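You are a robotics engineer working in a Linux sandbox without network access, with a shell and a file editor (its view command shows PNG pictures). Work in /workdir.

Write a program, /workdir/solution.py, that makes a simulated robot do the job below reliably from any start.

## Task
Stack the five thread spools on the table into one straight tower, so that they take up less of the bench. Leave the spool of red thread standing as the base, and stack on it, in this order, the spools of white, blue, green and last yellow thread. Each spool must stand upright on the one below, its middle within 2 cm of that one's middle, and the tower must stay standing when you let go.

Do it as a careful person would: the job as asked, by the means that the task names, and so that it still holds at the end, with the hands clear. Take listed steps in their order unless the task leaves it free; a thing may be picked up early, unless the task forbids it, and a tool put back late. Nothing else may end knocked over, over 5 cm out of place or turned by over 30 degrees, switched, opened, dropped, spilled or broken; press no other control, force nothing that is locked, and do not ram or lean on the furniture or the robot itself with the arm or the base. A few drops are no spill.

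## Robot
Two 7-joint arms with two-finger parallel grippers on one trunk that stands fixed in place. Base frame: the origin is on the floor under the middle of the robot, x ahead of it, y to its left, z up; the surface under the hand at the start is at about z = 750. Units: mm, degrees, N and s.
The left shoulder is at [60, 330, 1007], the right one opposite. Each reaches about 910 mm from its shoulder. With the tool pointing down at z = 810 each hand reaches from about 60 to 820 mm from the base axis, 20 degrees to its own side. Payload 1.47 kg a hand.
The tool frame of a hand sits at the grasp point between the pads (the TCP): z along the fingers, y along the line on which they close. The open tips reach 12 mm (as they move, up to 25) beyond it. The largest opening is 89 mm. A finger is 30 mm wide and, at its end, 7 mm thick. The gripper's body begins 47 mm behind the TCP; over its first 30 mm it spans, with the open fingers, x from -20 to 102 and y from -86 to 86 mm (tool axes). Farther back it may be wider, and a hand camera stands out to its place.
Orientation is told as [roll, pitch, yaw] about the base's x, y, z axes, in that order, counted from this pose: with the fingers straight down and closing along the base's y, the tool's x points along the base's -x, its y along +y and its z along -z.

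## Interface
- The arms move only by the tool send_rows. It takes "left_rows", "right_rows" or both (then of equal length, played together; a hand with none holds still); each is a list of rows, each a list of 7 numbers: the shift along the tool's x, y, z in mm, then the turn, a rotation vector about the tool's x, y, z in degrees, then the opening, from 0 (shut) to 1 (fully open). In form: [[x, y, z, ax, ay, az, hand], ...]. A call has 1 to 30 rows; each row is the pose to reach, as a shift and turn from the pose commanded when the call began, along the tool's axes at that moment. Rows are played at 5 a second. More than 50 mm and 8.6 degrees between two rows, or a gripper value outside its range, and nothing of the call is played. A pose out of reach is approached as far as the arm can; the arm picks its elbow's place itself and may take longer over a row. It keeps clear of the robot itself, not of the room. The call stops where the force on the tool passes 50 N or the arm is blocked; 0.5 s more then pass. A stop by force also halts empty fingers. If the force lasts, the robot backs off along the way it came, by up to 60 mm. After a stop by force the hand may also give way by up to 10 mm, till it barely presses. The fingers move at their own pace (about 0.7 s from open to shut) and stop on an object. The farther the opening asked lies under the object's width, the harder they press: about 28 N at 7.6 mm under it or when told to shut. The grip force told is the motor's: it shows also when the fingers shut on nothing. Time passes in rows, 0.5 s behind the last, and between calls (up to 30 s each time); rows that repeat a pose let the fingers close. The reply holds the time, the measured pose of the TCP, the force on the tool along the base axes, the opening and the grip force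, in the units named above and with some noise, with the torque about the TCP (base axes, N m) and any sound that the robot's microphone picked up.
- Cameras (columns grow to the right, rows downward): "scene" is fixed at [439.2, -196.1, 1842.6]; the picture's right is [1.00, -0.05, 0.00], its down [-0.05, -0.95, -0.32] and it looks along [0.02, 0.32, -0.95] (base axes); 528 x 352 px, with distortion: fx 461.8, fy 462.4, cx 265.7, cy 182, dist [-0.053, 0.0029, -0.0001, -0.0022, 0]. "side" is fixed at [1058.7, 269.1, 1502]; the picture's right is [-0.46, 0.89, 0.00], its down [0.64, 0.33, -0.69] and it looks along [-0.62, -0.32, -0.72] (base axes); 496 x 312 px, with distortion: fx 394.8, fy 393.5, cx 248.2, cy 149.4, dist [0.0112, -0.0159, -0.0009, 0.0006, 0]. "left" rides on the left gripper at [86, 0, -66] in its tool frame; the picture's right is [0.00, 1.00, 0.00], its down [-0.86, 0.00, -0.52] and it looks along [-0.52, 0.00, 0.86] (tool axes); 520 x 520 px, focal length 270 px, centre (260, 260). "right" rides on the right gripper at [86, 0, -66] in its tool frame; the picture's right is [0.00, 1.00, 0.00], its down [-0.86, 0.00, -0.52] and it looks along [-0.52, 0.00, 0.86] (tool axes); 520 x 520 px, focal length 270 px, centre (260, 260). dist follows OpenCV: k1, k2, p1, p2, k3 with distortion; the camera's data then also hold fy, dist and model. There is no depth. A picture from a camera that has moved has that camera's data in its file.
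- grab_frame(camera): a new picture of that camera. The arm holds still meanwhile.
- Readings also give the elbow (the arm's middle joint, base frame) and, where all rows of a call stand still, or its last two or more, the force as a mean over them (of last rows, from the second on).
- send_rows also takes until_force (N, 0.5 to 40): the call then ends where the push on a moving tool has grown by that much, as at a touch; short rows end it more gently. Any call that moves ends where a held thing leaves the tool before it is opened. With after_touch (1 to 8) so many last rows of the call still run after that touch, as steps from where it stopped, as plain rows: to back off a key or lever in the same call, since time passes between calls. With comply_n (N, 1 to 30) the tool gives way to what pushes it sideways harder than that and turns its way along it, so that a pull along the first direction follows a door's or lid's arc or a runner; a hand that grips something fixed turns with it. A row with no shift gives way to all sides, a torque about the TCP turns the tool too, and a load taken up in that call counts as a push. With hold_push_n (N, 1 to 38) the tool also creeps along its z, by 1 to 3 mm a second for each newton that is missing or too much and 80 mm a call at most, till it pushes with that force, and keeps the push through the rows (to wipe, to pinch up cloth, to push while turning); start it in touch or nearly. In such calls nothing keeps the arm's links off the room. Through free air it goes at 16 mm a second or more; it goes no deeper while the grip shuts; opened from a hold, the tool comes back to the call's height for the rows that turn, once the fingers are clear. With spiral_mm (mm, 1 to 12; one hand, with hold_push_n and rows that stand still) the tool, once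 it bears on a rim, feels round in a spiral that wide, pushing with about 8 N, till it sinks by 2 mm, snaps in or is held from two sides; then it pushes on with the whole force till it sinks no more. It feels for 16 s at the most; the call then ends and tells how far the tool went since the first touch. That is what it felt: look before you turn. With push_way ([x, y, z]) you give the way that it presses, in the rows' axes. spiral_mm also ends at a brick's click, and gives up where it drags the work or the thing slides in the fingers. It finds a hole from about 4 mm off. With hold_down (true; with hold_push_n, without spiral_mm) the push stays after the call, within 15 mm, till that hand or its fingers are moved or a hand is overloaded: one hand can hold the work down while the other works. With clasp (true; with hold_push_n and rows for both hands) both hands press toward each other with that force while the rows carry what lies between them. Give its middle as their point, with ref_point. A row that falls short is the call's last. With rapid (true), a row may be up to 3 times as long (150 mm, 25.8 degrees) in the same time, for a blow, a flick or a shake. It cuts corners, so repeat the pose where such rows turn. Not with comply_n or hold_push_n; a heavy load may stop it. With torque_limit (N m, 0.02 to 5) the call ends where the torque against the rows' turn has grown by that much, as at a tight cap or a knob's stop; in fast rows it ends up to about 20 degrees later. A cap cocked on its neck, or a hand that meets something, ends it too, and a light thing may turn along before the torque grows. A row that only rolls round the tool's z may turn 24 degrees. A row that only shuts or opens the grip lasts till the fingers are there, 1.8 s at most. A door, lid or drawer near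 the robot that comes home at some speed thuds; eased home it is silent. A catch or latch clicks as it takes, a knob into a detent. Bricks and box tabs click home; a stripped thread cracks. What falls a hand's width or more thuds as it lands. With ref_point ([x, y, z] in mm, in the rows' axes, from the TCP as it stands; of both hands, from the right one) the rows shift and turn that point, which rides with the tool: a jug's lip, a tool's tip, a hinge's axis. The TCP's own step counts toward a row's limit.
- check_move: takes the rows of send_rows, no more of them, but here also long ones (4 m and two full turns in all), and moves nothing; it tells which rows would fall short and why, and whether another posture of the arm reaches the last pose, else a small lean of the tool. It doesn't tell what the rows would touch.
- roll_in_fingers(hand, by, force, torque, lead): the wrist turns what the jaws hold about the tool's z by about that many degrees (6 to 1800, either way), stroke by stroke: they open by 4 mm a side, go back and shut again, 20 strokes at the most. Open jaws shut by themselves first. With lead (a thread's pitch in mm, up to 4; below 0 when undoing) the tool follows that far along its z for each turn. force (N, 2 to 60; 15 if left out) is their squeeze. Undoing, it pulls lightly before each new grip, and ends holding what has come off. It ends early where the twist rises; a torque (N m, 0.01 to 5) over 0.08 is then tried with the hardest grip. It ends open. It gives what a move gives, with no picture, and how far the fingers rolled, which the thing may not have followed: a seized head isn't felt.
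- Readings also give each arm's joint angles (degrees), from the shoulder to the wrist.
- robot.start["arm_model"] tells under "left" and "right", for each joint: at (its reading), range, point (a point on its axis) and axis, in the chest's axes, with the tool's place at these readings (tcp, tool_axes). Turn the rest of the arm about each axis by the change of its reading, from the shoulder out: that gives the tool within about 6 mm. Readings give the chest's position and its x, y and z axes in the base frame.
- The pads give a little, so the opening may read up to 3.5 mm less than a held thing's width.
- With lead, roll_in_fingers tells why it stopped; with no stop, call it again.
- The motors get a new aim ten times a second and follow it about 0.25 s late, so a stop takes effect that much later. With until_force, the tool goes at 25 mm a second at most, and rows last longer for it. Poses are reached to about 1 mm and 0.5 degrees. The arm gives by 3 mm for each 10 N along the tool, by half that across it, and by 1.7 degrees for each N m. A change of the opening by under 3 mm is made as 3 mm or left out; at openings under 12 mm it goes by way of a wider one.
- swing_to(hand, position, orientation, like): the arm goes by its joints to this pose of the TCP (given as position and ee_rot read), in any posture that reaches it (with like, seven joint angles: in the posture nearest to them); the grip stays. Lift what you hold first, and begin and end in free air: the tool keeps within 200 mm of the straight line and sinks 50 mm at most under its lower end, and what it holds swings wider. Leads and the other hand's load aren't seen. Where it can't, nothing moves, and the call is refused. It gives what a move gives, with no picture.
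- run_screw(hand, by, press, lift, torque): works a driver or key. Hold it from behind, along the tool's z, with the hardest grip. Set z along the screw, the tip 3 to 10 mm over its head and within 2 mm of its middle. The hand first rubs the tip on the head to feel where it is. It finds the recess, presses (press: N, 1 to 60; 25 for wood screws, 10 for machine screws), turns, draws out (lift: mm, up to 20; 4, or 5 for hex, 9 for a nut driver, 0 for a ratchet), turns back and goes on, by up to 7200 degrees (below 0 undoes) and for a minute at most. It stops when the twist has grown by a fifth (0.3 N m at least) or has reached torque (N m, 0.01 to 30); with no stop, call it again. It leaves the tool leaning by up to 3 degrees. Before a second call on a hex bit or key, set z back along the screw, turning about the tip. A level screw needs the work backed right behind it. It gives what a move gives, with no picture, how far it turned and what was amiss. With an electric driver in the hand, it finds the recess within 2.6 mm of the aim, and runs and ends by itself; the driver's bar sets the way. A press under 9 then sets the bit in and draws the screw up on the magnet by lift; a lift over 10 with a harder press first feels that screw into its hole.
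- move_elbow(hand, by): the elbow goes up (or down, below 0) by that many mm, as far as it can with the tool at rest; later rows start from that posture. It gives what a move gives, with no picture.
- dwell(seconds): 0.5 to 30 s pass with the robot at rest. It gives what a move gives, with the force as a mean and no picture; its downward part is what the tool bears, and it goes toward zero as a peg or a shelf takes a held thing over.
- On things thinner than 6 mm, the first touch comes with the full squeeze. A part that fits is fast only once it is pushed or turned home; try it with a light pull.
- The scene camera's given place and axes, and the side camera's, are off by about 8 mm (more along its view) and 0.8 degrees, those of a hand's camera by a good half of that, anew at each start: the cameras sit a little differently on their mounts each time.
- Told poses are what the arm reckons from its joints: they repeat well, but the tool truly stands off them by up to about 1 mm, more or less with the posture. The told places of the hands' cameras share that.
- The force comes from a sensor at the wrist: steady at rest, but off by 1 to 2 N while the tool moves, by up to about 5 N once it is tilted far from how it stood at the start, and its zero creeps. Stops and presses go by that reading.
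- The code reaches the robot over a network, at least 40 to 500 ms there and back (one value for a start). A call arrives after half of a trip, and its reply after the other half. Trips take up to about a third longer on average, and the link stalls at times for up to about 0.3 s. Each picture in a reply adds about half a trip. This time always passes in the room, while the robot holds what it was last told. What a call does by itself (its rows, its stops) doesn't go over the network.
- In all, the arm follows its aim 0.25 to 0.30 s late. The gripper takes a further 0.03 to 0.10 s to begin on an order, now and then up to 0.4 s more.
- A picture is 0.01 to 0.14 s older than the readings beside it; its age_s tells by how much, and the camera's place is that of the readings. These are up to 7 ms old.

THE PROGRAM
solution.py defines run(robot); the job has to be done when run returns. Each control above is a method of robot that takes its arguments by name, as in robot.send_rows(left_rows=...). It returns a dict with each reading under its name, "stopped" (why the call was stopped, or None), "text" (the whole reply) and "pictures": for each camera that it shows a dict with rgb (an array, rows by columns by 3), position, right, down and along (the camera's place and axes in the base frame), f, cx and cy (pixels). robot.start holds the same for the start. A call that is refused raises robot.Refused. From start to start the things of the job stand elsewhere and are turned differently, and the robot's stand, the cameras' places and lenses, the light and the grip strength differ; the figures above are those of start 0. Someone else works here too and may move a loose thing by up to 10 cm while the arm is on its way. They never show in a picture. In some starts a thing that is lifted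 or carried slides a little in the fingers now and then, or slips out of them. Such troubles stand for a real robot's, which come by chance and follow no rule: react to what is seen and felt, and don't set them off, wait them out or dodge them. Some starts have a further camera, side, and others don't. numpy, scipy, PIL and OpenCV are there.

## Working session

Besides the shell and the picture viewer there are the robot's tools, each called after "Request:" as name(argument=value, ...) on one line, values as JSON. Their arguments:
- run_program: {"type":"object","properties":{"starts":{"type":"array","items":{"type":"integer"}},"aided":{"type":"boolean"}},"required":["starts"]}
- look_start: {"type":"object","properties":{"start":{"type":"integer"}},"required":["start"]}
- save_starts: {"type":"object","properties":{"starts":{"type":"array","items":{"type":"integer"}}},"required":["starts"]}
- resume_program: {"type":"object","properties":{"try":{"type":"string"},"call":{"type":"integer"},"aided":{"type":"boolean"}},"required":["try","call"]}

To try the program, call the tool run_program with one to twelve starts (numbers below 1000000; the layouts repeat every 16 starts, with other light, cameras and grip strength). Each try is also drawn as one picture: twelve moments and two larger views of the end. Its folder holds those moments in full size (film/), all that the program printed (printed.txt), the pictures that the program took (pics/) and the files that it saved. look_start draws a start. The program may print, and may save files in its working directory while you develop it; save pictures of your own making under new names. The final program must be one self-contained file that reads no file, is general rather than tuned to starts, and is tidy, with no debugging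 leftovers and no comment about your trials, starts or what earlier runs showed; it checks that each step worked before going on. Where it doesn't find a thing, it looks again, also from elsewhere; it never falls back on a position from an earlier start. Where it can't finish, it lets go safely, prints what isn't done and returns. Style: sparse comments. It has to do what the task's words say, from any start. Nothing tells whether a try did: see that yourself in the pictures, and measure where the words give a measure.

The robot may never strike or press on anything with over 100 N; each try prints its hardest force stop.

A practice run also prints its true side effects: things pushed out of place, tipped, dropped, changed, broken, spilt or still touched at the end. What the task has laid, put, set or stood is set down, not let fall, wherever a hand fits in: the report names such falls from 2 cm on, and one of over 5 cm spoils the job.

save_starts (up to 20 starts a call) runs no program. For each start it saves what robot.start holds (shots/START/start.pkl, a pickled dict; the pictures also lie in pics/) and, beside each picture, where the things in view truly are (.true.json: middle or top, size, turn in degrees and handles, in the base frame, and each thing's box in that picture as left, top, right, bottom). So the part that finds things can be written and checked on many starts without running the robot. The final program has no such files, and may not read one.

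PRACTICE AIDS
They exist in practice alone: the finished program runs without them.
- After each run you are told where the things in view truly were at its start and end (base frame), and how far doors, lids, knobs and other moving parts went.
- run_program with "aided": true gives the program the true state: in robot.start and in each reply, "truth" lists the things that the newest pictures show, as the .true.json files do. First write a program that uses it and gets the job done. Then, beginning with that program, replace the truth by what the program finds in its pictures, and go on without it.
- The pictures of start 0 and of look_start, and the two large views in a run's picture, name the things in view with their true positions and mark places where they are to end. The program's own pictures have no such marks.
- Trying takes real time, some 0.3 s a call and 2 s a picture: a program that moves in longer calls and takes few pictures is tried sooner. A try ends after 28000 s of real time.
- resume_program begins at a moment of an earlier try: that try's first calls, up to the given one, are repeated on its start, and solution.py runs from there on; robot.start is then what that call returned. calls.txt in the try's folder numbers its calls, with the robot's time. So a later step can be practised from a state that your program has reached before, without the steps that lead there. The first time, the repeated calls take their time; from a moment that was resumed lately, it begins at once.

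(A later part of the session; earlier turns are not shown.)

```bash
cd /workdir/runs/002_start4; ls . pics film; cat calls.txt | cut -c1-200; grep -v -e '^left_' -e chest printed.txt | cut -c1-600 | head -150
```

```text
.:
calls.txt
film
film.png
pics
printed.txt
solution.py

film:
00_0s.png
01_9s.png
02_9s.png
03_15s.png
04_15s.png
05_21s.png
06_21s.png
07_26s.png
08_26s.png
09_32s.png
10_32s.png
11_34s.png

pics:
000_left.json
000_left.png
000_right.json
000_right.png
000_scene.json
000_scene.png
000_side.json
000_side.png
002_left.json
002_left.png
005_right.json
005_right.png
009_right.json
009_right.png
012_right.json
012_right.png
014_right.json
014_right.png
016_right.json
016_right.png
019_right.json
019_right.png
021_right.json
021_right.png
029_right.json
029_right.png
1 4.5 s swing_to
2 4.7 s grab_frame
3 9.2 s swing_to
4 9.4 s grab_frame
5 9.7 s check_move
6 9.9 s check_move
7 12.2 s send_rows
8 12.4 s grab_frame
9 14.7 s send_rows
10 14.9 s grab_frame
11 17.5 s send_rows
12 17.7 s grab_frame
13 19.0 s send_rows
14 19.1 s grab_frame
15 21.1 s send_rows
16 21.3 s grab_frame
17 24.2 s send_rows
18 24.4 s grab_frame
19 26.4 s send_rows
20 29.6 s send_rows
21 30.8 s dwell
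22 31.9 s send_rows
23 33.9 s send_rows
24 34.1 s grab_frame
['Refused', 'start']
[{'name': 'thread spool', 'centre': [880.0, -84.0, 771.0], 'size': [28.0, 28.0, 43.0], 'yaw': -89.0, 'tilt': 0, 'foot_top_z': [750.0, 793.0]}, {'name': 'thread spool', 'centre': [808.0, 226.0, 771.0], 'size': [28.0, 28.0, 43.0], 'yaw': 75.0, 'tilt': 0, 'foot_top_z': [750.0, 793.0]}, {'name': 'thread spool', 'centre': [670.0, -23.0, 771.0], 'size': [28.0, 28.0, 43.0], 'yaw': -179.0, 'tilt': 0, 'foot_top_z': [750.0, 793.0]}, {'name': 'thread spool', 'centre': [796.0, 172.0, 771.0], 'size': [28.0, 28.0, 43.0], 'yaw': -144.0, 'tilt': 0, 'foot_top_z': [750.0, 793.0]}, {'name': 'thread spool', 'cent
## swing [] []
time_s: 4.5
right_position: [433.8, -162.4, 1058.5]
right_ee_rot: [0.0, -0.1, -0.1]
right_wrist_force: [-0.1, 0.0, -0.1]
right_wrist_torque: [-0.01, -0.01, 0.0]
right_opening: 88.8
right_finger_force: 0.1
right_joint angles: [85.2, -23.6, -50.4, 115.5, -18.3, 80.5, -139.5]
right_elbow: [93.0, -420.1, 1289.0]
## grab ['left'] ['taken']
taken
## swing [] []
time_s: 9.2
right_position: [519.8, -199.8, 1020.1]
right_ee_rot: [-0.2, 30.2, -180.0]
right_wrist_force: [-0.6, 0.1, -0.3]
right_wrist_torque: [-0.01, -0.1, -0.01]
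right_opening: 88.8
right_finger_force: 0.1
right_joint angles: [39.1, -19.4, -19.6, 137.2, -27.8, 35.1, 38.1]
right_elbow: [32.0, -375.9, 1300.0]
## grab ['right'] ['taken']
taken
{'stopped': None, 'text': 'right hand would fall short: row 12 (row 12: the arm is stretched; short by 22.0 mm and 1.0 degrees; no clear posture reaches the last pose from here)', 'right hand would fall short': 'row 12 (row 12: the arm is stretched; short by 22.0 mm and 1.0 degrees; no clear posture reaches the last pose from here)', 'truth': [{'name': 'thread spool', 'centre': [880.0, -84.0, 771.0], 'size': [28.0, 28.0, 43.0], 'yaw': -89.0, 'tilt': 0, 'foot_top_z': [750.0, 793.0]}, {'name': 'thread spool', 'centre': [808.0, 226.0, 771.0], 'size': [28.0, 28.0, 43.0], 'yaw': 75.0, 'tilt': 0, 'f
{'stopped': None, 'text': 'every row is in reach', 'every row is in reach': '', 'truth': [{'name': 'thread spool', 'centre': [880.0, -84.0, 771.0], 'size': [28.0, 28.0, 43.0], 'yaw': -89.0, 'tilt': 0, 'foot_top_z': [750.0, 793.0]}, {'name': 'thread spool', 'centre': [808.0, 226.0, 771.0], 'size': [28.0, 28.0, 43.0], 'yaw': 75.0, 'tilt': 0, 'foot_top_z': [750.0, 793.0]}, {'name': 'thread spool', 'centre': [670.0, -23.0, 771.0], 'size': [28.0, 28.0, 43.0], 'yaw': -179.0, 'tilt': 0, 'foot_top_z': [750.0, 793.0]}, {'name': 'thread spool', 'centre': [796.0, 172.0, 771.0], 'size': [28.0, 28.0, 43.0]
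## go [] ["right joints allow a turn about the tool's z of"]
time_s: 12.2
right_position: [799.8, -105.0, 899.6]
right_ee_rot: [0.0, 44.7, -163.3]
right_wrist_force: [-0.3, 0.0, 0.2]
right_wrist_torque: [0.0, -0.04, -0.01]
right_opening: 48.9
right_finger_force: 0.0
right_joint angles: [18.4, 42.4, -1.4, 88.6, 3.4, 4.4, -2.3]
right_elbow: [285.0, -256.9, 1188.0]
right joints allow a turn about the tool's z of: [220.0, -220.0]
##  ['right'] ['taken']
taken
## go [] ["right joints allow a turn about the tool's z of"]
time_s: 14.7
right_position: [880.4, -83.6, 830.5]
right_ee_rot: [0.0, 44.9, -162.8]
right_wrist_force: [-0.7, -0.1, 0.2]
right_wrist_torque: [0.0, -0.05, -0.03]
right_opening: 48.9
right_finger_force: 0.1
right_joint angles: [17.1, 70.3, -0.7, 49.8, 2.7, 15.0, -2.4]
right_elbow: [340.9, -244.0, 1056.0]
right joints allow a turn about the tool's z of: [200.0, -200.0]
##  ['right'] ['taken']
taken
## go [] ["right joints allow a turn about the tool's z of"]
time_s: 17.5
right_position: [880.1, -84.3, 781.2]
right_ee_rot: [-0.1, 44.9, -162.9]
right_wrist_force: [-0.6, -0.1, -0.5]
right_wrist_torque: [0.02, -0.11, -0.01]
right_opening: 48.9
right_finger_force: 0.0
right_joint angles: [17.0, 77.3, -0.5, 45.1, 2.6, 12.8, -2.4]
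right_elbow: [345.0, -244.0, 1020.0]
right joints allow a turn about the tool's z of: [200.0, -200.0]
##  ['right'] ['taken']
taken
##  [] ['left_mean force', 'right_mean force', "right joints allow a turn about the tool's z of"]
time_s: 19.0
right_position: [880.1, -84.6, 781.3]
right_ee_rot: [0.4, 45.3, -162.6]
right_wrist_force: [-0.7, 0.2, -0.3]
right_mean force: [-0.68, -0.07, -0.29]
right_wrist_torque: [-0.03, -0.11, -0.05]
right_opening: 27.3
right_finger_force: 20.9
right_joint angles: [17.1, 77.1, -0.8, 45.7, 2.5, 12.0, -2.3]
right_elbow: [344.1, -242.8, 1020.9]
right joints allow a turn about the tool's z of: [200.0, -200.0]
##  ['right'] ['taken']
taken
## go [] ["right joints allow a turn about the tool's z of"]
time_s: 21.1
right_position: [869.5, -84.4, 830.1]
right_ee_rot: [-0.1, 45.0, -162.9]
right_wrist_force: [-0.5, 0.2, -0.6]
right_wrist_torque: [-0.02, -0.1, -0.04]
right_opening: 27.3
right_finger_force: 21.2
right_joint angles: [17.3, 66.5, -0.6, 57.1, 2.7, 11.5, -2.2]
right_elbow: [337.0, -243.8, 1075.8]
right joints allow a turn about the tool's z of: [200.0, -200.0]
##  ['right'] ['taken']
taken
## go [] ["right joints allow a turn about the tool's z of"]
time_s: 24.2
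right_position: [702.5, 70.8, 850.8]
right_ee_rot: [0.1, 44.8, -150.3]
right_wrist_force: [-0.5, 0.2, -0.5]
right_wrist_torque: [-0.02, -0.08, -0.06]
right_opening: 27.3
right_finger_force: 21.2
right_joint angles: [35.8, 45.1, -4.3, 93.4, 1.8, -3.1, 2.5]
right_elbow: [259.9, -189.8, 1177.2]
right joints allow a turn about the tool's z of: [230.0, -230.0]
##  ['right'] ['taken']
taken
## go [] ["right joints allow a turn about the tool's z of"]
time_s: 26.4
right_position: [699.1, 70.6, 790.6]
right_ee_rot: [-0.3, 45.2, -150.2]
right_wrist_force: [-0.7, -0.1, -0.7]
right_wrist_torque: [0.03, -0.13, -0.03]
right_opening: 27.3
right_finger_force: 20.5
right_joint angles: [34.9, 52.4, -3.1, 92.2, 1.6, -9.7, 2.4]
right_elbow: [278.1, -180.9, 1144.1]
right joints allow a turn about the tool's z of: [240.0, -250.0]
## go [] ["right joints allow a turn about the tool's z of", 'stopped in row 12 (right hand)']
time_s: 29.6
right_position: [700.0, 70.4, 781.2]
right_ee_rot: [0.2, 44.8, -149.8]
right_wrist_force: [-0.7, -0.2, 0.5]
right_wrist_torque: [0.01, -0.12, -0.03]
right_opening: 27.3
right_finger_force: 20.8
right_joint angles: [35.2, 53.6, -3.5, 91.4, 1.7, -9.7, 2.4]
right_elbow: [280.1, -179.0, 1138.8]
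right joints allow a turn about the tool's z of: [240.0, -250.0]
stopped in row 12 (right hand): the force on the tool changed by as much as was asked; the commanded pose now lies on the row's line, as far along as the tool got
##  [] ['left_mean force', 'right_mean force']
time_s: 30.8
right_position: [700.0, 70.4, 781.2]
right_ee_rot: [0.2, 44.8, -149.8]
right_wrist_force: [-0.7, 0.0, 0.0]
right_mean force: [-0.62, -0.04, 0.13]
right_wrist_torque: [0.02, -0.12, -0.04]
right_opening: 27.3
right_finger_force: 20.6
right_joint angles: [35.1, 53.6, -3.4, 91.4, 1.7, -9.8, 2.4]
right_elbow: [280.1, -179.0, 1138.8]
##  [] ['left_mean force', 'right_mean force', "right joints allow a turn about the tool's z of"]
time_s: 31.9
right_position: [699.9, 70.4, 781.1]
right_ee_rot: [0.2, 44.8, -149.8]
right_wrist_force: [-0.7, 0.0, -0.5]
right_mean force: [-0.73, 0.03, -0.26]
right_wrist_torque: [0.02, -0.12, -0.04]
right_opening: 48.9
right_finger_force: 0.1
```

View /workdir/runs/002_start4/film.png

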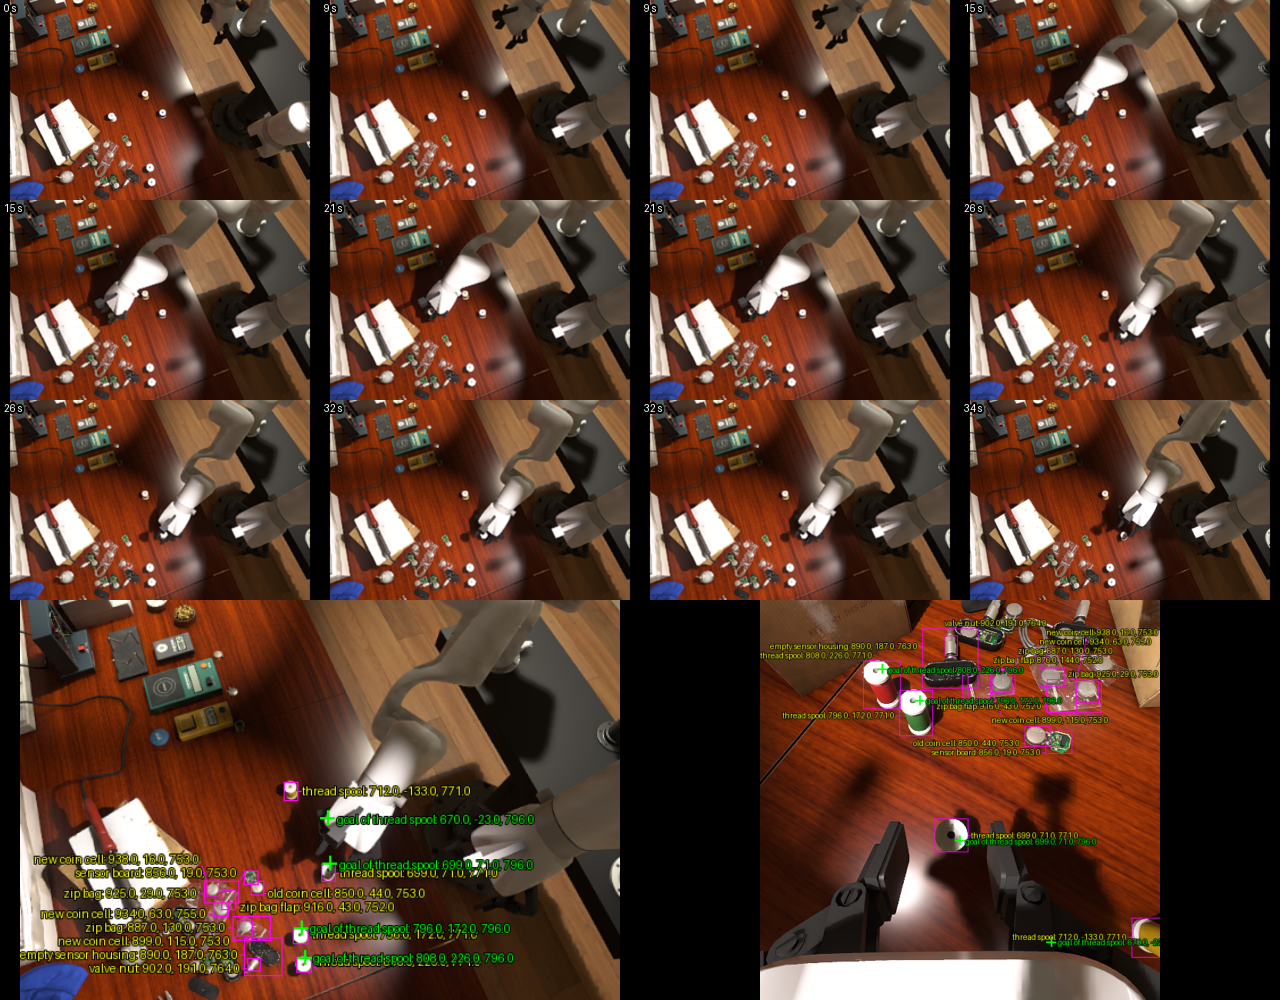

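```bash
cd /workdir; cat > mp.py <<'E'
import sys,cv2,numpy as np
out=sys.argv[1]; n=int(sys.argv[2]); sc=float(sys.argv[3]); ims=[]
for f in sys.argv[4:]:
    im=cv2.imread(f); c=np.zeros((520,528,3),np.uint8); h,w=min(520,im.shape[0]),min(528,im.shape[1]); c[:h,:w]=im[:h,:w]
    c=cv2.resize(c,None,fx=sc,fy=sc,interpolation=cv2.INTER_AREA)
    cv2.putText(c,f.split('/')[-1][:-4],(5,15),0,.5,(0,255,255),1); ims.append(c)
while len(ims)%n: ims.append(ims[0]*0)
cv2.imwrite(out,np.vstack([np.hstack(ims[k:k+n]) for k in range(0,len(ims),n)]))
E
python3 mp.py pics/a.png 3 1 runs/002_start4/pics/00[2-9]*.png runs/002_start4/pics/0[12]*.png; for f in runs/002_start4/pics/0*right.json; do cat $f; echo; done; grep -E '^left_(pos|ee|joint)' runs/002_start4/printed.txt | head -6
```

```text
{"position": [346.9, -162.3, 1124.3], "right": [0.0017, 1.0, 0.0005], "down": [0.8545, -0.0017, 0.5194], "along": [0.5194, -0.0004, -0.8545], "f": 269.6, "cx": 260.0, "cy": 260.0, "age_s": 0.043}
{"position": [561.0, -200.1, 1120.6], "right": [0.0031, -1.0, -0.003], "down": [-0.9999, -0.0032, 0.0159], "along": [-0.0159, 0.003, -0.9999], "f": 269.6, "cx": 260.0, "cy": 260.0, "age_s": 0.04}
{"position": [813.6, -101.0, 1005.5], "right": [0.2881, -0.9576, -0.0008], "down": [-0.9312, -0.28, -0.2337], "along": [0.2235, 0.068, -0.9723], "f": 269.6, "cx": 260.0, "cy": 260.0, "age_s": 0.025}
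{"position": [894.3, -79.8, 938.6], "right": [0.2964, -0.9551, -0.0006], "down": [-0.9274, -0.2877, -0.2392], "along": [0.2284, 0.0715, -0.971], "f": 269.6, "cx": 260.0, "cy": 260.0, "age_s": 0.03}
{"position": [893.7, -80.1, 888.8], "right": [0.2961, -0.9551, -0.0007], "down": [-0.9276, -0.2874, -0.2388], "along": [0.2279, 0.0714, -0.971], "f": 269.6, "cx": 260.0, "cy": 260.0, "age_s": 0.032}
{"position": [893.1, -80.3, 889.0], "right": [0.2959, -0.9552, 0.0044], "down": [-0.9258, -0.2879, -0.2453], "along": [0.2356, 0.0685, -0.9695], "f": 269.6, "cx": 260.0, "cy": 260.0, "age_s": 0.032}
{"position": [883.3, -80.5, 937.9], "right": [0.2959, -0.9552, -0.0019], "down": [-0.9274, -0.2867, -0.2402], "along": [0.2289, 0.0728, -0.9708], "f": 269.6, "cx": 260.0, "cy": 260.0, "age_s": 0.024}
{"position": [715.1, 77.8, 958.4], "right": [0.4957, -0.8685, 0.0002], "down": [-0.8437, -0.4817, -0.2368], "along": [0.2058, 0.1172, -0.9715], "f": 269.6, "cx": 260.0, "cy": 260.0, "age_s": 0.036}
{"position": [691.3, 65.2, 967.3], "right": [0.5017, -0.8651, -0.0038], "down": [-0.839, -0.4855, -0.2458], "along": [0.2108, 0.1265, -0.9693], "f": 269.6, "cx": 260.0, "cy": 260.0, "age_s": 0.031}
left_position: [519.7, 200.0, 1019.8]
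left_ee_rot: [0.1, 30.2, -179.7]
left_joint angles: [38.1, -19.2, -18.6, 137.1, -27.5, 35.1, 38.2]
left_position: [519.7, 200.1, 1019.9]
left_ee_rot: [0.1, 30.2, -179.8]
left_joint angles: [38.1, -19.2, -18.7, 137.1, -27.5, 35.1, 38.1]
```

View /workdir/pics/a.png

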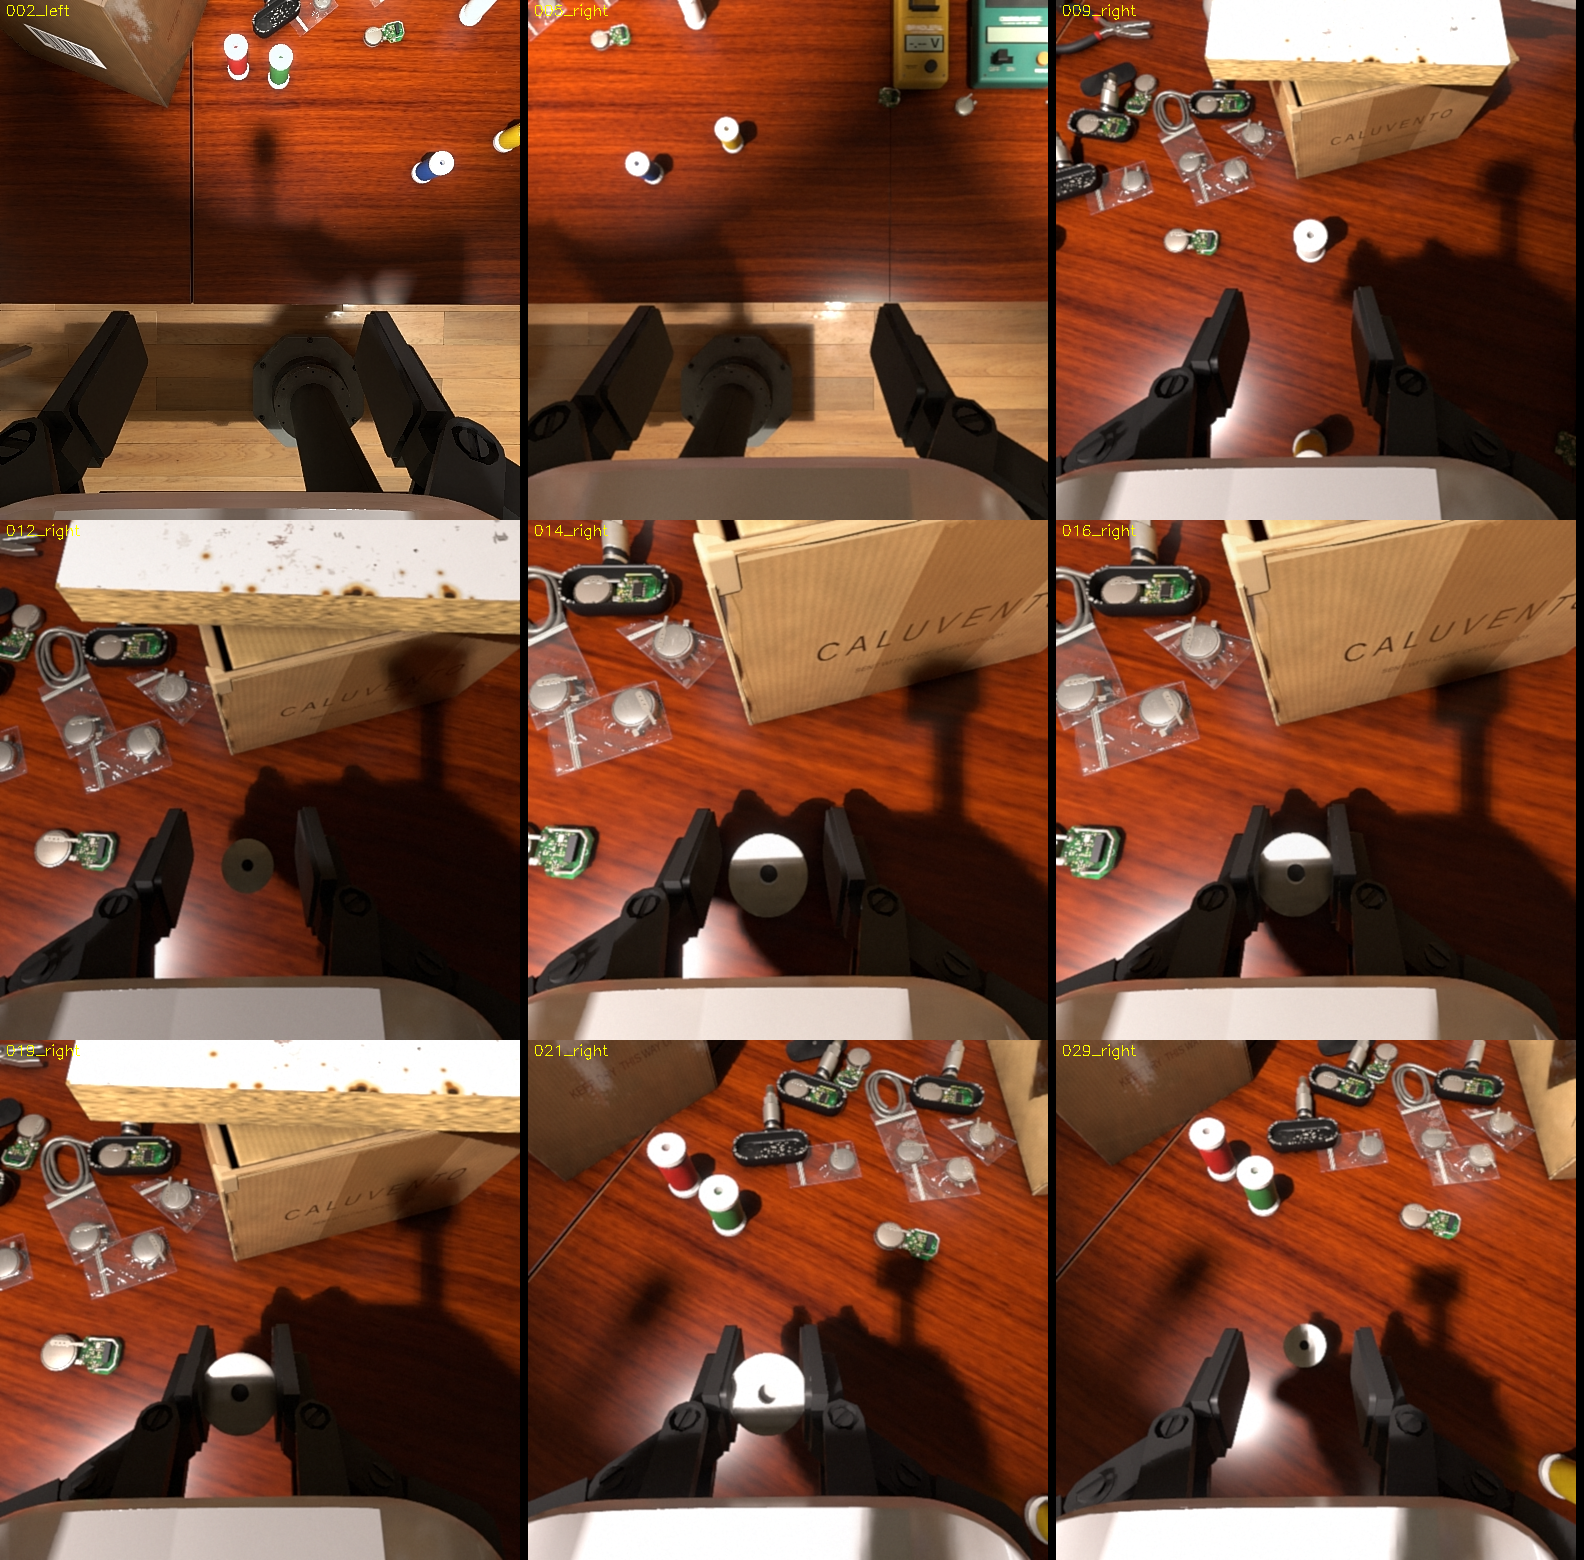

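```bash
cd /workdir; cat > solution.py <<'E'
import numpy as np, pickle, time
from scipy.spatial.transform import Rotation as Rot
np.set_printoptions(precision=2,suppress=True)
R0=np.diag([-1.,1,-1])
def orient(head,tilt):
    return Rot.from_euler('z',head,degrees=True).as_matrix()@Rot.from_euler('y',-tilt,degrees=True).as_matrix()@np.diag([1.,-1,-1])
def run(robot):
    st=dict(robot.start)
    cmd={}
    def pose(h):
        return np.array(st[h+'_position']),Rot.from_euler('xyz',st[h+'_ee_rot'],degrees=True).as_matrix()@R0
    def rep(h,tag):
        p,R=pose(h); print(tag,st['time_s'],'dp',p-cmd[h][0],'dr',Rot.from_matrix(R@cmd[h][1].T).as_rotvec(degrees=True),st[h+'_joint angles'],st[h+'_wrist_force'],st[h+'_opening'],st['stopped'])
    def rows(h,p,R,g,step=40,ang=8):
        p0,Ra=cmd[h]; d=Ra.T@(np.array(p)-p0); v=Rot.from_matrix(Ra.T@R).as_rotvec(degrees=True)
        n=int(max(1,np.ceil(np.linalg.norm(d)/step),np.ceil(np.linalg.norm(v)/ang)))
        return [[*(d*k/n),*(v*k/n),g] for k in range(1,n+1)]
    def go(h,p,R,g,extra=0,**k):
        r=rows(h,p,R,g,k.pop('step',40))
        st.update(robot.send_rows(**{h+'_rows':r+[r[-1]]*extra},**k)); cmd[h]=(np.array(p,float),R); rep(h,'go')
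    def grab(h):
        r=robot.grab_frame(camera=h); c=r['pictures'][h]; p,R=pose(h)
        print('   cam',R.T@(c['position']-p),R.T@c['along']*100,R.T@c['right']*100)
    h='left'
    R=orient(0,30)
    e=Rot.from_matrix(R@R0.T).as_euler('xyz',degrees=True)
    st.update(robot.swing_to(hand=h,position=[560,200,1020],orientation=list(e),like=[0,-10,0,90,0,70,0])); cmd[h]=(np.array([560,200,1020.]),R); rep(h,'swing')
    for i in range(3): go(h,[560,200,1020],R,1)
    grab(h)
    for i in range(3):
        go(h,[640,100,900],orient(-20,20),.5); grab(h)
        st.update(robot.dwell(seconds=.5)); rep(h,'dwell')
        go(h,[640,100,900],orient(-20,20),.5)
        go(h,[640,100,860],orient(-20,20),.5,step=10)
        go(h,[641,100,860],orient(-20,20),.5,step=10)
        go(h,[641,101,860],orient(-20,20),.5,step=10)
        go(h,[560,200,1020],R,1)
    go(h,[640,100,900],orient(-20,20),.5,extra=2)
    for k in range(8): go(h,[640,100,898-2*k],orient(-20,20),.5)
    go(h,[640,100,1000],orient(-20,0),.5)
    go(h,[640,100,1000],orient(-90,0),.5)
    go(h,[640,100,1000],orient(-150,0),.5)
    go(h,[640,100,1000],orient(-20,0),.5)
    go(h,[640,100,1000],orient(60,0),.5)
    go(h,[640,100,1000],orient(60,30),.5)
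    go(h,[640,100,1000],orient(0,30),.5)
    go(h,[640,100,1000],orient(-90,30),.5)
    go(h,[640,100,1000],orient(-20,0),.5)
    go(h,[460,-100,900],orient(-45,30),.5)
    go(h,[460,-100,900],orient(-45,45),.5)
    go(h,[560,100,1000],orient(0,0),.5)
    h='right'
    R=orient(90,60)
    e=Rot.from_matrix(R@R0.T).as_euler('xyz',degrees=True)
    print(robot.swing_to(hand=h,position=[600,-200,1020],orientation=list(e),like=[0,-10,0,90,0,70,0])['text'])
    grab(h)
    robot.grab_frame(camera='scene');robot.grab_frame(camera='side')
E
```

```text
(no output)
```

Request:
run_program(starts=[6], aided=true)

```text
start 6: the program ran to its end; ended at 79 s after 54 calls; force stops 0; side effects: none; picture: runs/003_start6/film.png
truly, at the start (base frame, mm): thread spool middle [719.0, -235.0, 771.0], turned -100.0 degrees; thread spool middle [692.0, 215.0, 771.0], turned -64.0 degrees; thread spool middle [706.0, 311.0, 771.0], turned -40.0 degrees; thread spool middle [576.0, 76.0, 771.0], turned -176.0 degrees; thread spool middle [801.0, 22.0, 771.0], turned 154.0 degrees; old coin cell middle [764.0, -628.0, 753.0], turned 110.0 degrees; new coin cell middle [761.0, -502.0, 753.0], turned -50.0 degrees; read button middle [809.0, -588.0, 774.0], slid to -0.0 (shut 0.0, open 2.0); reader switch middle [809.0, -530.0, 777.0], slid to 0.0 (shut 0.0, open 12.0)
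truly, at the end (base frame, mm): thread spool middle [719.0, -235.0, 771.0], turned -100.0 degrees; thread spool middle [692.0, 215.0, 771.0], turned -64.0 degrees; thread spool middle [706.0, 311.0, 771.0], turned -40.0 degrees; thread spool middle [576.0, 76.0, 771.0], turned -176.0 degrees; thread spool middle [801.0, 22.0, 771.0], turned 154.0 degrees; bare sensor board middle [772.0, -397.0, 753.0], turned -95.0 degrees; old coin cell middle [850.0, -6.0, 753.0], turned -77.0 degrees; spares box lid middle [870.0, 326.0, 898.0], turned to -0.0 degrees (shut 0.0, open 150.0); zip bag flap middle [876.0, 94.0, 752.0], turned to -0.0 degrees (shut 0.0, open 120.0); empty sensor housing middle [890.0, 137.0, 763.0], turned -55.0 degrees; sensor board middle [856.0, -31.0, 753.0], turned -77.0 degrees; zip bag middle [887.0, 80.0, 753.0], turned -90.0 degrees; valve nut middle [902.0, 141.0, 764.0], turned to 0.0 degrees (shut 0.0, open 720.0); new coin cell middle [899.0, 65.0, 753.0], turned 28.0 degrees; cell tester middle [850.0, -435.0, 764.0], turned -90.0 degrees; spares box middle [872.0, 334.0, 825.0], turned -21.0 degrees
truly, parts that move: read button slides from 0 (shut) to 2 (open) mm: -0 at the start, -0 to -0 on the way, -0 at the end; reader switch slides from 0 (shut) to 12 (open) mm: 0 at the start, 0 to 0 on the way, 0 at the end; spares box lid turns from 0 (shut) to 150 (open) degrees: -0 at the start, -0 to -0 on the way, -0 at the end; zip bag flap turns from 0 (shut) to 120 (open) degrees: -0 at the start, -0 to -0 on the way, -0 at the end; valve nut turns from 0 (shut) to 720 (open) degrees: 0 at the start, 0 to 0 on the way, 0 at the end; zip bag flap turns from 0 (shut) to 120 (open) degrees: -0 at the start, -0 to -0 on the way, -0 at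 the end; zip bag flap turns from 0 (shut) to 120 (open) degrees: -0 at the start, -0 to -0 on the way, -0 at the end; tester button slides from 0 (shut) to 2 (open) mm: -0 at the start, -0 to -0 on the way, -0 at the end
] [0.2, -0.3, 0.2] 44.8 None
go 44.0 dp [-0.2  0.3 -0.2] dr [-0.12 -0.06  0.07] [46.7, 24.6, -26.9, 108.5, 19.2, 30.3, -11.1] [0.1, 0.0, 0.3] 44.8 None
go 44.8 dp [-0.1  0.4 -0.4] dr [-0.12 -0.06  0.07] [46.6, 24.8, -26.7, 108.6, 19.3, 30.1, -11.2] [-0.3, -0.1, 0.3] 44.8 None
go 46.2 dp [ 0.5 -0.2  0.8] dr [0.  0.  0.1] [39.1, 33.8, -27.0, 68.0, 14.8, 81.5, -6.0] [0.1, -0.4, 0.4] 44.8 None
go 48.6 dp [ 0.  -0.5  0.1] dr [ 0.1 -0.1 -0. ] [32.9, 32.2, -16.9, 68.6, 8.9, 80.4, -73.0] [-0.1, 0.3, -0.2] 44.8 None
go 50.8 dp [ 0.5 -0.4  0.1] dr [-0.05  0.09 -0.1 ] [25.3, 31.7, -5.6, 68.2, 3.1, 80.3, -130.1] [-0.1, 0.0, 0.1] 44.8 None
go 54.8 dp [ 0.  -0.7 -0.1] dr [0.13 0.06 0.2 ] [39.9, 34.1, -28.2, 68.0, 15.5, 81.6, -6.2] [0.1, 0.2, -0.3] 44.8 None
go 57.5 dp [ 0.1 -0.7 -0.3] dr [-0.14 -0.04  0.  ] [47.4, 37.1, -41.3, 67.9, 23.8, 83.1, 69.4] [0.2, -0.2, -0.1] 44.8 None
go 59.0 dp [ 0.  -0.7  0. ] dr [ 0.  -0.2  0.2] [66.6, 39.6, -52.1, 76.4, 0.4, 72.6, 83.1] [0.0, -0.5, -0.3] 44.8 None
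go 61.2 dp [-0.4 -0.6  0.8] dr [ 0.09  0.2  -0.15] [62.5, 14.2, -41.0, 108.7, -4.9, 33.2, 27.9] [0.1, -0.4, 0.1] 44.8 None
go 64.2 dp [ 0.7 -0.6  0.2] dr [-0.   -0.09 -0.15] [25.6, 24.9, -17.7, 84.8, 39.5, 70.6, -93.7] [-0.3, -0.1, -0.2] 44.8 None
go 67.0 dp [ 0.3 -0.6  0.4] dr [0.07 0.19 0.1 ] [42.7, 35.3, -33.2, 67.5, 18.6, 82.5, -7.9] [-0.1, -0.1, -0.1] 44.8 None
go 69.3 dp [-0.7 -0.5 -0.1] dr [0.07 0.07 0.1 ] [69.7, 13.3, -21.7, 126.1, 11.9, 11.8, -6.1] [-0.2, -0.5, -0.1] 44.8 None
go 70.3 dp [-0.1 -1.   0.1] dr [0.14 0.14 0.2 ] [50.3, 14.1, 1.6, 135.1, 20.8, -14.8, -15.5] [-0.2, -0.3, -0.2] 44.8 None
go 73.4 dp [ 0.4 -1.  -0.6] dr [ 0.2  0.2 -0. ] [68.3, 22.3, -52.9, 92.2, 18.2, 74.9, 12.6] [-0.2, -0.2, 0.0] 44.8 None
time_s: 78.7
left_position: [560.4, 98.9, 999.4]
left_ee_rot: [-0.2, -0.2, -180.0]
left_wrist_force: [-0.3, -0.3, -0.1]
left_wrist_torque: [0.03, -0.06, 0.01]
left_opening: 44.8
left_finger_force: 0.0
left_joint angles: [68.3, 22.3, -52.9, 92.2, 18.2, 74.8, 12.6]
left_elbow: [150.8, 215.0, 1265.9]
right_position: [600.3, -200.5, 1020.3]
right_ee_rot: [0.0, 59.8, -90.0]
right_wrist_force: [0.5, 0.1, -0.3]
right_wrist_torque: [0.01, 0.04, 0.06]
right_opening: 88.7
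right_finger_force: 0.1
right_joint angles: [-68.8, 73.8, 95.2, 104.5, -19.4, 59.4, -68.7]
right_elbow: [210.0, -572.0, 1092.9]
chest position: [0.1, -0.1, 1007.1]
chest axes: [[1.0, 0.0, 0.0], [0.0, 1.0, 0.0], [0.0, 0.0, 1.0]]
   cam [-129.4  428.9  -78.6] [-0.12 47.98 87.74] [-100.     -0.09   -0.09]
```

```bash
cd /workdir; cat runs/003*/printed.txt | cut -c1-200
```

```text
swing 4.5 dp [-0.7  0.  -0.1] dr [-0.   0.2  0.1] [38.0, -11.4, -20.6, 130.4, -22.7, 33.5, 32.9] [0.1, 0.0, 0.0] 88.7 None
go 5.3 dp [-0.7  0.  -0.1] dr [-0.   0.2  0. ] [38.0, -11.4, -20.6, 130.4, -22.7, 33.5, 32.9] [0.2, -0.2, 0.1] 88.7 None
go 6.2 dp [-0.7  0.  -0.1] dr [-0.   0.2  0. ] [38.0, -11.4, -20.6, 130.4, -22.7, 33.5, 32.9] [0.0, -0.1, 0.1] 88.7 None
go 7.0 dp [-0.7  0.  -0.1] dr [-0.   0.2  0. ] [38.0, -11.4, -20.6, 130.3, -22.7, 33.5, 32.9] [0.1, -0.2, 0.0] 88.7 None
   cam [ 86.63  -1.   -65.74] [-51.63  -0.1   85.63] [  0.06 100.     0.16]
go 8.7 dp [ 0.6 -0.2 -0.1] dr [-0.09  0.03  0.27] [35.4, 21.7, -14.8, 108.0, 8.7, 31.2, -3.7] [0.5, -0.5, 0.6] 44.5 None
   cam [ 85.82  -0.6  -66.03] [-51.63  -0.13  85.64] [ -0.07 100.     0.09]
dwell 9.8 dp [-0.1 -0.1 -0.1] dr [-0.12 -0.06  0.27] [35.5, 21.5, -14.7, 108.3, 8.6, 30.9, -3.7] [0.2, -0.4, 0.1] 44.5 None
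go 10.7 dp [-0.1 -0.1 -0.1] dr [-0.12 -0.06  0.27] [35.5, 21.5, -14.7, 108.3, 8.6, 30.9, -3.7] [0.3, -0.4, 0.2] 44.5 None
go 12.1 dp [ 0.2 -0.1  0. ] dr [-0.12 -0.06  0.27] [34.3, 25.3, -13.2, 109.8, 10.3, 25.6, -4.9] [-0.1, -0.2, 0.2] 44.5 None
go 12.8 dp [-0.1  0.4  0.2] dr [-0.12 -0.06  0.27] [34.2, 25.4, -13.1, 109.7, 10.4, 25.7, -5.1] [0.0, -0.1, 0.1] 44.5 None
go 13.7 dp [-0.1 -0.8  0.2] dr [-0.12 -0.06  0.27] [34.2, 25.4, -13.1, 109.7, 10.4, 25.7, -5.1] [0.1, 0.0, 0.2] 44.5 None
go 16.2 dp [ 0.3 -0.9 -0.5] dr [-0.   0.  -0.1] [40.3, -11.4, -22.7, 130.2, -23.5, 33.4, 33.5] [0.1, -0.5, 0.2] 88.7 None
go 18.7 dp [0.5 0.9 0.4] dr [-0.  0. -0.] [39.6, 22.1, -19.4, 107.9, 11.8, 31.6, -6.2] [0.1, -0.4, 0.3] 44.5 None
   cam [ 86.46  -1.19 -66.44] [-51.73  -0.08  85.59] [ 0.07 99.99  0.13]
dwell 19.8 dp [0.4 1.  0.5] dr [-0.  0. -0.] [39.6, 22.0, -19.4, 107.9, 11.8, 31.7, -6.2] [0.1, -0.4, 0.2] 44.5 None
go 21.4 dp [ 0.  -0.5 -0.3] dr [ 0.03  0.09 -0.  ] [39.7, 22.2, -19.4, 107.9, 11.8, 31.5, -6.0] [0.3, -0.1, 0.1] 44.5 None
go 22.8 dp [0.  0.6 0.3] dr [ 0.03  0.09 -0.  ] [38.2, 25.8, -17.4, 109.6, 14.0, 26.3, -7.7] [0.1, -0.2, 0.1] 44.5 None
go 23.6 dp [ 0.4 -0.2  0.6] dr [-0.  0. -0.] [38.1, 26.0, -17.3, 109.2, 14.0, 26.4, -7.7] [-0.1, -0.3, 0.2] 44.5 None
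go 24.4 dp [-0.1 -0.2  0.4] dr [-0.  0. -0.] [38.1, 25.9, -17.3, 109.4, 14.0, 26.3, -7.8] [0.2, -0.2, 0.0] 44.5 None
go 26.2 dp [-0.1  0.5  0.3] dr [-0.17 -0.1  -0.  ] [46.0, -12.3, -28.3, 130.3, -25.7, 33.8, 35.0] [-0.3, -0.3, 0.1] 88.4 None
go 28.0 dp [ 0.2 -0.3 -0.6] dr [0.03 0.09 0.1 ] [43.5, 22.8, -23.5, 107.7, 14.7, 32.0, -7.9] [0.1, -0.2, 0.3] 43.9 None
   cam [ 86.41  -0.87 -65.92] [-51.68  -0.14  85.61] [  0.01 100.     0.16]
dwell 29.1 dp [-0.2 -0.2 -0.4] dr [0.03 0.09 0.2 ] [43.5, 22.7, -23.5, 107.9, 14.6, 31.9, -7.8] [-0.2, -0.1, 0.1] 43.9 None
go 29.9 dp [-0.2 -0.2 -0.5] dr [0.03 0.09 0.2 ] [43.5, 22.7, -23.5, 107.9, 14.6, 31.9, -7.8] [-0.2, -0.1, 0.1] 43.9 None
go 31.4 dp [ 0.3 -0.1 -0.1] dr [0.  0.  0.2] [41.7, 26.4, -21.1, 109.4, 17.3, 26.7, -9.7] [0.4, -0.4, 0.5] 43.9 None
go 32.2 dp [-0.7 -0.3 -0.3] dr [0.  0.  0.2] [41.7, 26.5, -21.1, 109.3, 17.3, 26.7, -9.7] [0.1, 0.0, 0.3] 43.9 None
go 33.0 dp [ 0.2 -0.9 -0.1] dr [0.  0.  0.2] [41.5, 26.6, -21.0, 109.2, 17.3, 26.7, -9.8] [-0.1, -0.1, -0.1] 43.9 None
go 35.6 dp [ 0.3 -0.9  0.1] dr [-0.17 -0.   -0.  ] [51.3, -12.6, -33.1, 129.9, -27.5, 34.4, 36.3] [0.0, -0.3, 0.2] 88.7 None
go 37.6 dp [ 0.3 -1.6 -0.3] dr [-0.12 -0.06  0.07] [47.5, 23.6, -27.8, 107.7, 18.2, 32.1, -10.1] [0.7, -0.3, 0.0] 44.8 None
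go 39.2 dp [ 0.3 -0.5 -0.2] dr [-0.12 -0.06  0.07] [47.3, 23.7, -27.7, 107.8, 18.3, 31.9, -10.3] [0.2, -0.2, 0.2] 44.8 None
go 40.0 dp [ 0.5 -0.7  0.7] dr [-0.12 -0.06  0.07] [47.2, 23.8, -27.6, 107.8, 18.4, 31.8, -10.4] [0.1, -0.2, 0.2] 44.8 None
go 40.8 dp [ 0.3 -0.3  0.5] dr [-0.12 -0.06  0.07] [47.1, 23.9, -27.4, 108.0, 18.6, 31.5, -10.5] [0.2, -0.4, 0.2] 44.8 None
go 41.6 dp [ 0.3 -0.6  0. ] dr [-0.12 -0.06  0.07] [47.0, 24.2, -27.3, 108.1, 18.7, 31.2, -10.6] [0.2, -0.2, 0.4] 44.8 None
go 42.4 dp [ 0.2 -0.7  0. ] dr [-0.12 -0.06  0.07] [46.9, 24.3, -27.2, 108.2, 18.9, 30.9, -10.7] [0.2, -0.1, 0.2] 44.8 None
go 43.2 dp [ 0.4 -0.5 -0.1] dr [-0.12 -0.06  0.07] [46.8, 24.6, -27.0, 108.2, 19.0, 30.7, -10.9] [0.2, -0.3, 0.2] 44.8 None
go 44.0 dp [-0.2  0.3 -0.2] dr [-0.12 -0.06  0.07] [46.7, 24.6, -26.9, 108.5, 19.2, 30.3, -11.1] [0.1, 0.0, 0.3] 44.8 None
go 44.8 dp [-0.1  0.4 -0.4] dr [-0.12 -0.06  0.07] [46.6, 24.8, -26.7, 108.6, 19.3, 30.1, -11.2] [-0.3, -0.1, 0.3] 44.8 None
go 46.2 dp [ 0.5 -0.2  0.8] dr [0.  0.  0.1] [39.1, 33.8, -27.0, 68.0, 14.8, 81.5, -6.0] [0.1, -0.4, 0.4] 44.8 None
go 48.6 dp [ 0.  -0.5  0.1] dr [ 0.1 -0.1 -0. ] [32.9, 32.2, -16.9, 68.6, 8.9, 80.4, -73.0] [-0.1, 0.3, -0.2] 44.8 None
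go 50.8 dp [ 0.5 -0.4  0.1] dr [-0.05  0.09 -0.1 ] [25.3, 31.7, -5.6, 68.2, 3.1, 80.3, -130.1] [-0.1, 0.0, 0.1] 44.8 None
go 54.8 dp [ 0.  -0.7 -0.1] dr [0.13 0.06 0.2 ] [39.9, 34.1, -28.2, 68.0, 15.5, 81.6, -6.2] [0.1, 0.2, -0.3] 44.8 None
go 57.5 dp [ 0.1 -0.7 -0.3] dr [-0.14 -0.04  0.  ] [47.4, 37.1, -41.3, 67.9, 23.8, 83.1, 69.4] [0.2, -0.2, -0.1] 44.8 None
go 59.0 dp [ 0.  -0.7  0. ] dr [ 0.  -0.2  0.2] [66.6, 39.6, -52.1, 76.4, 0.4, 72.6, 83.1] [0.0, -0.5, -0.3] 44.8 None
go 61.2 dp [-0.4 -0.6  0.8] dr [ 0.09  0.2  -0.15] [62.5, 14.2, -41.0, 108.7, -4.9, 33.2, 27.9] [0.1, -0.4, 0.1] 44.8 None
go 64.2 dp [ 0.7 -0.6  0.2] dr [-0.   -0.09 -0.15] [25.6, 24.9, -17.7, 84.8, 39.5, 70.6, -93.7] [-0.3, -0.1, -0.2] 44.8 None
go 67.0 dp [ 0.3 -0.6  0.4] dr [0.07 0.19 0.1 ] [42.7, 35.3, -33.2, 67.5, 18.6, 82.5, -7.9] [-0.1, -0.1, -0.1] 44.8 None
go 69.3 dp [-0.7 -0.5 -0.1] dr [0.07 0.07 0.1 ] [69.7, 13.3, -21.7, 126.1, 11.9, 11.8, -6.1] [-0.2, -0.5, -0.1] 44.8 None
go 70.3 dp [-0.1 -1.   0.1] dr [0.14 0.14 0.2 ] [50.3, 14.1, 1.6, 135.1, 20.8, -14.8, -15.5] [-0.2, -0.3, -0.2] 44.8 None
go 73.4 dp [ 0.4 -1.  -0.6] dr [ 0.2  0.2 -0. ] [68.3, 22.3, -52.9, 92.2, 18.2, 74.9, 12.6] [-0.2, -0.2, 0.0] 44.8 None
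time_s: 78.7
left_position: [560.4, 98.9, 999.4]
left_ee_rot: [-0.2, -0.2, -180.0]
left_wrist_force: [-0.3, -0.3, -0.1]
left_wrist_torque: [0.03, -0.06, 0.01]
left_opening: 44.8
left_finger_force: 0.0
left_joint angles: [68.3, 22.3, -52.9, 92.2, 18.2, 74.8, 12.6]
left_elbow: [150.8, 215.0, 1265.9]
right_position: [600.3, -200.5, 1020.3]
right_ee_rot: [0.0, 59.8, -90.0]
right_wrist_force: [0.5, 0.1, -0.3]
right_wrist_torque: [0.01, 0.04, 0.06]
right_opening: 88.7
right_finger_force: 0.1
right_joint angles: [-68.8, 73.8, 95.2, 104.5, -19.4, 59.4, -68.7]
right_elbow: [210.0, -572.0, 1092.9]
chest position: [0.1, -0.1, 1007.1]
chest axes: [[1.0, 0.0, 0.0], [0.0, 1.0, 0.0], [0.0, 0.0, 1.0]]
   cam [-129.4  428.9  -78.6] [-0.12 47.98 87.74] [-100.     -0.09   -0.09]
```

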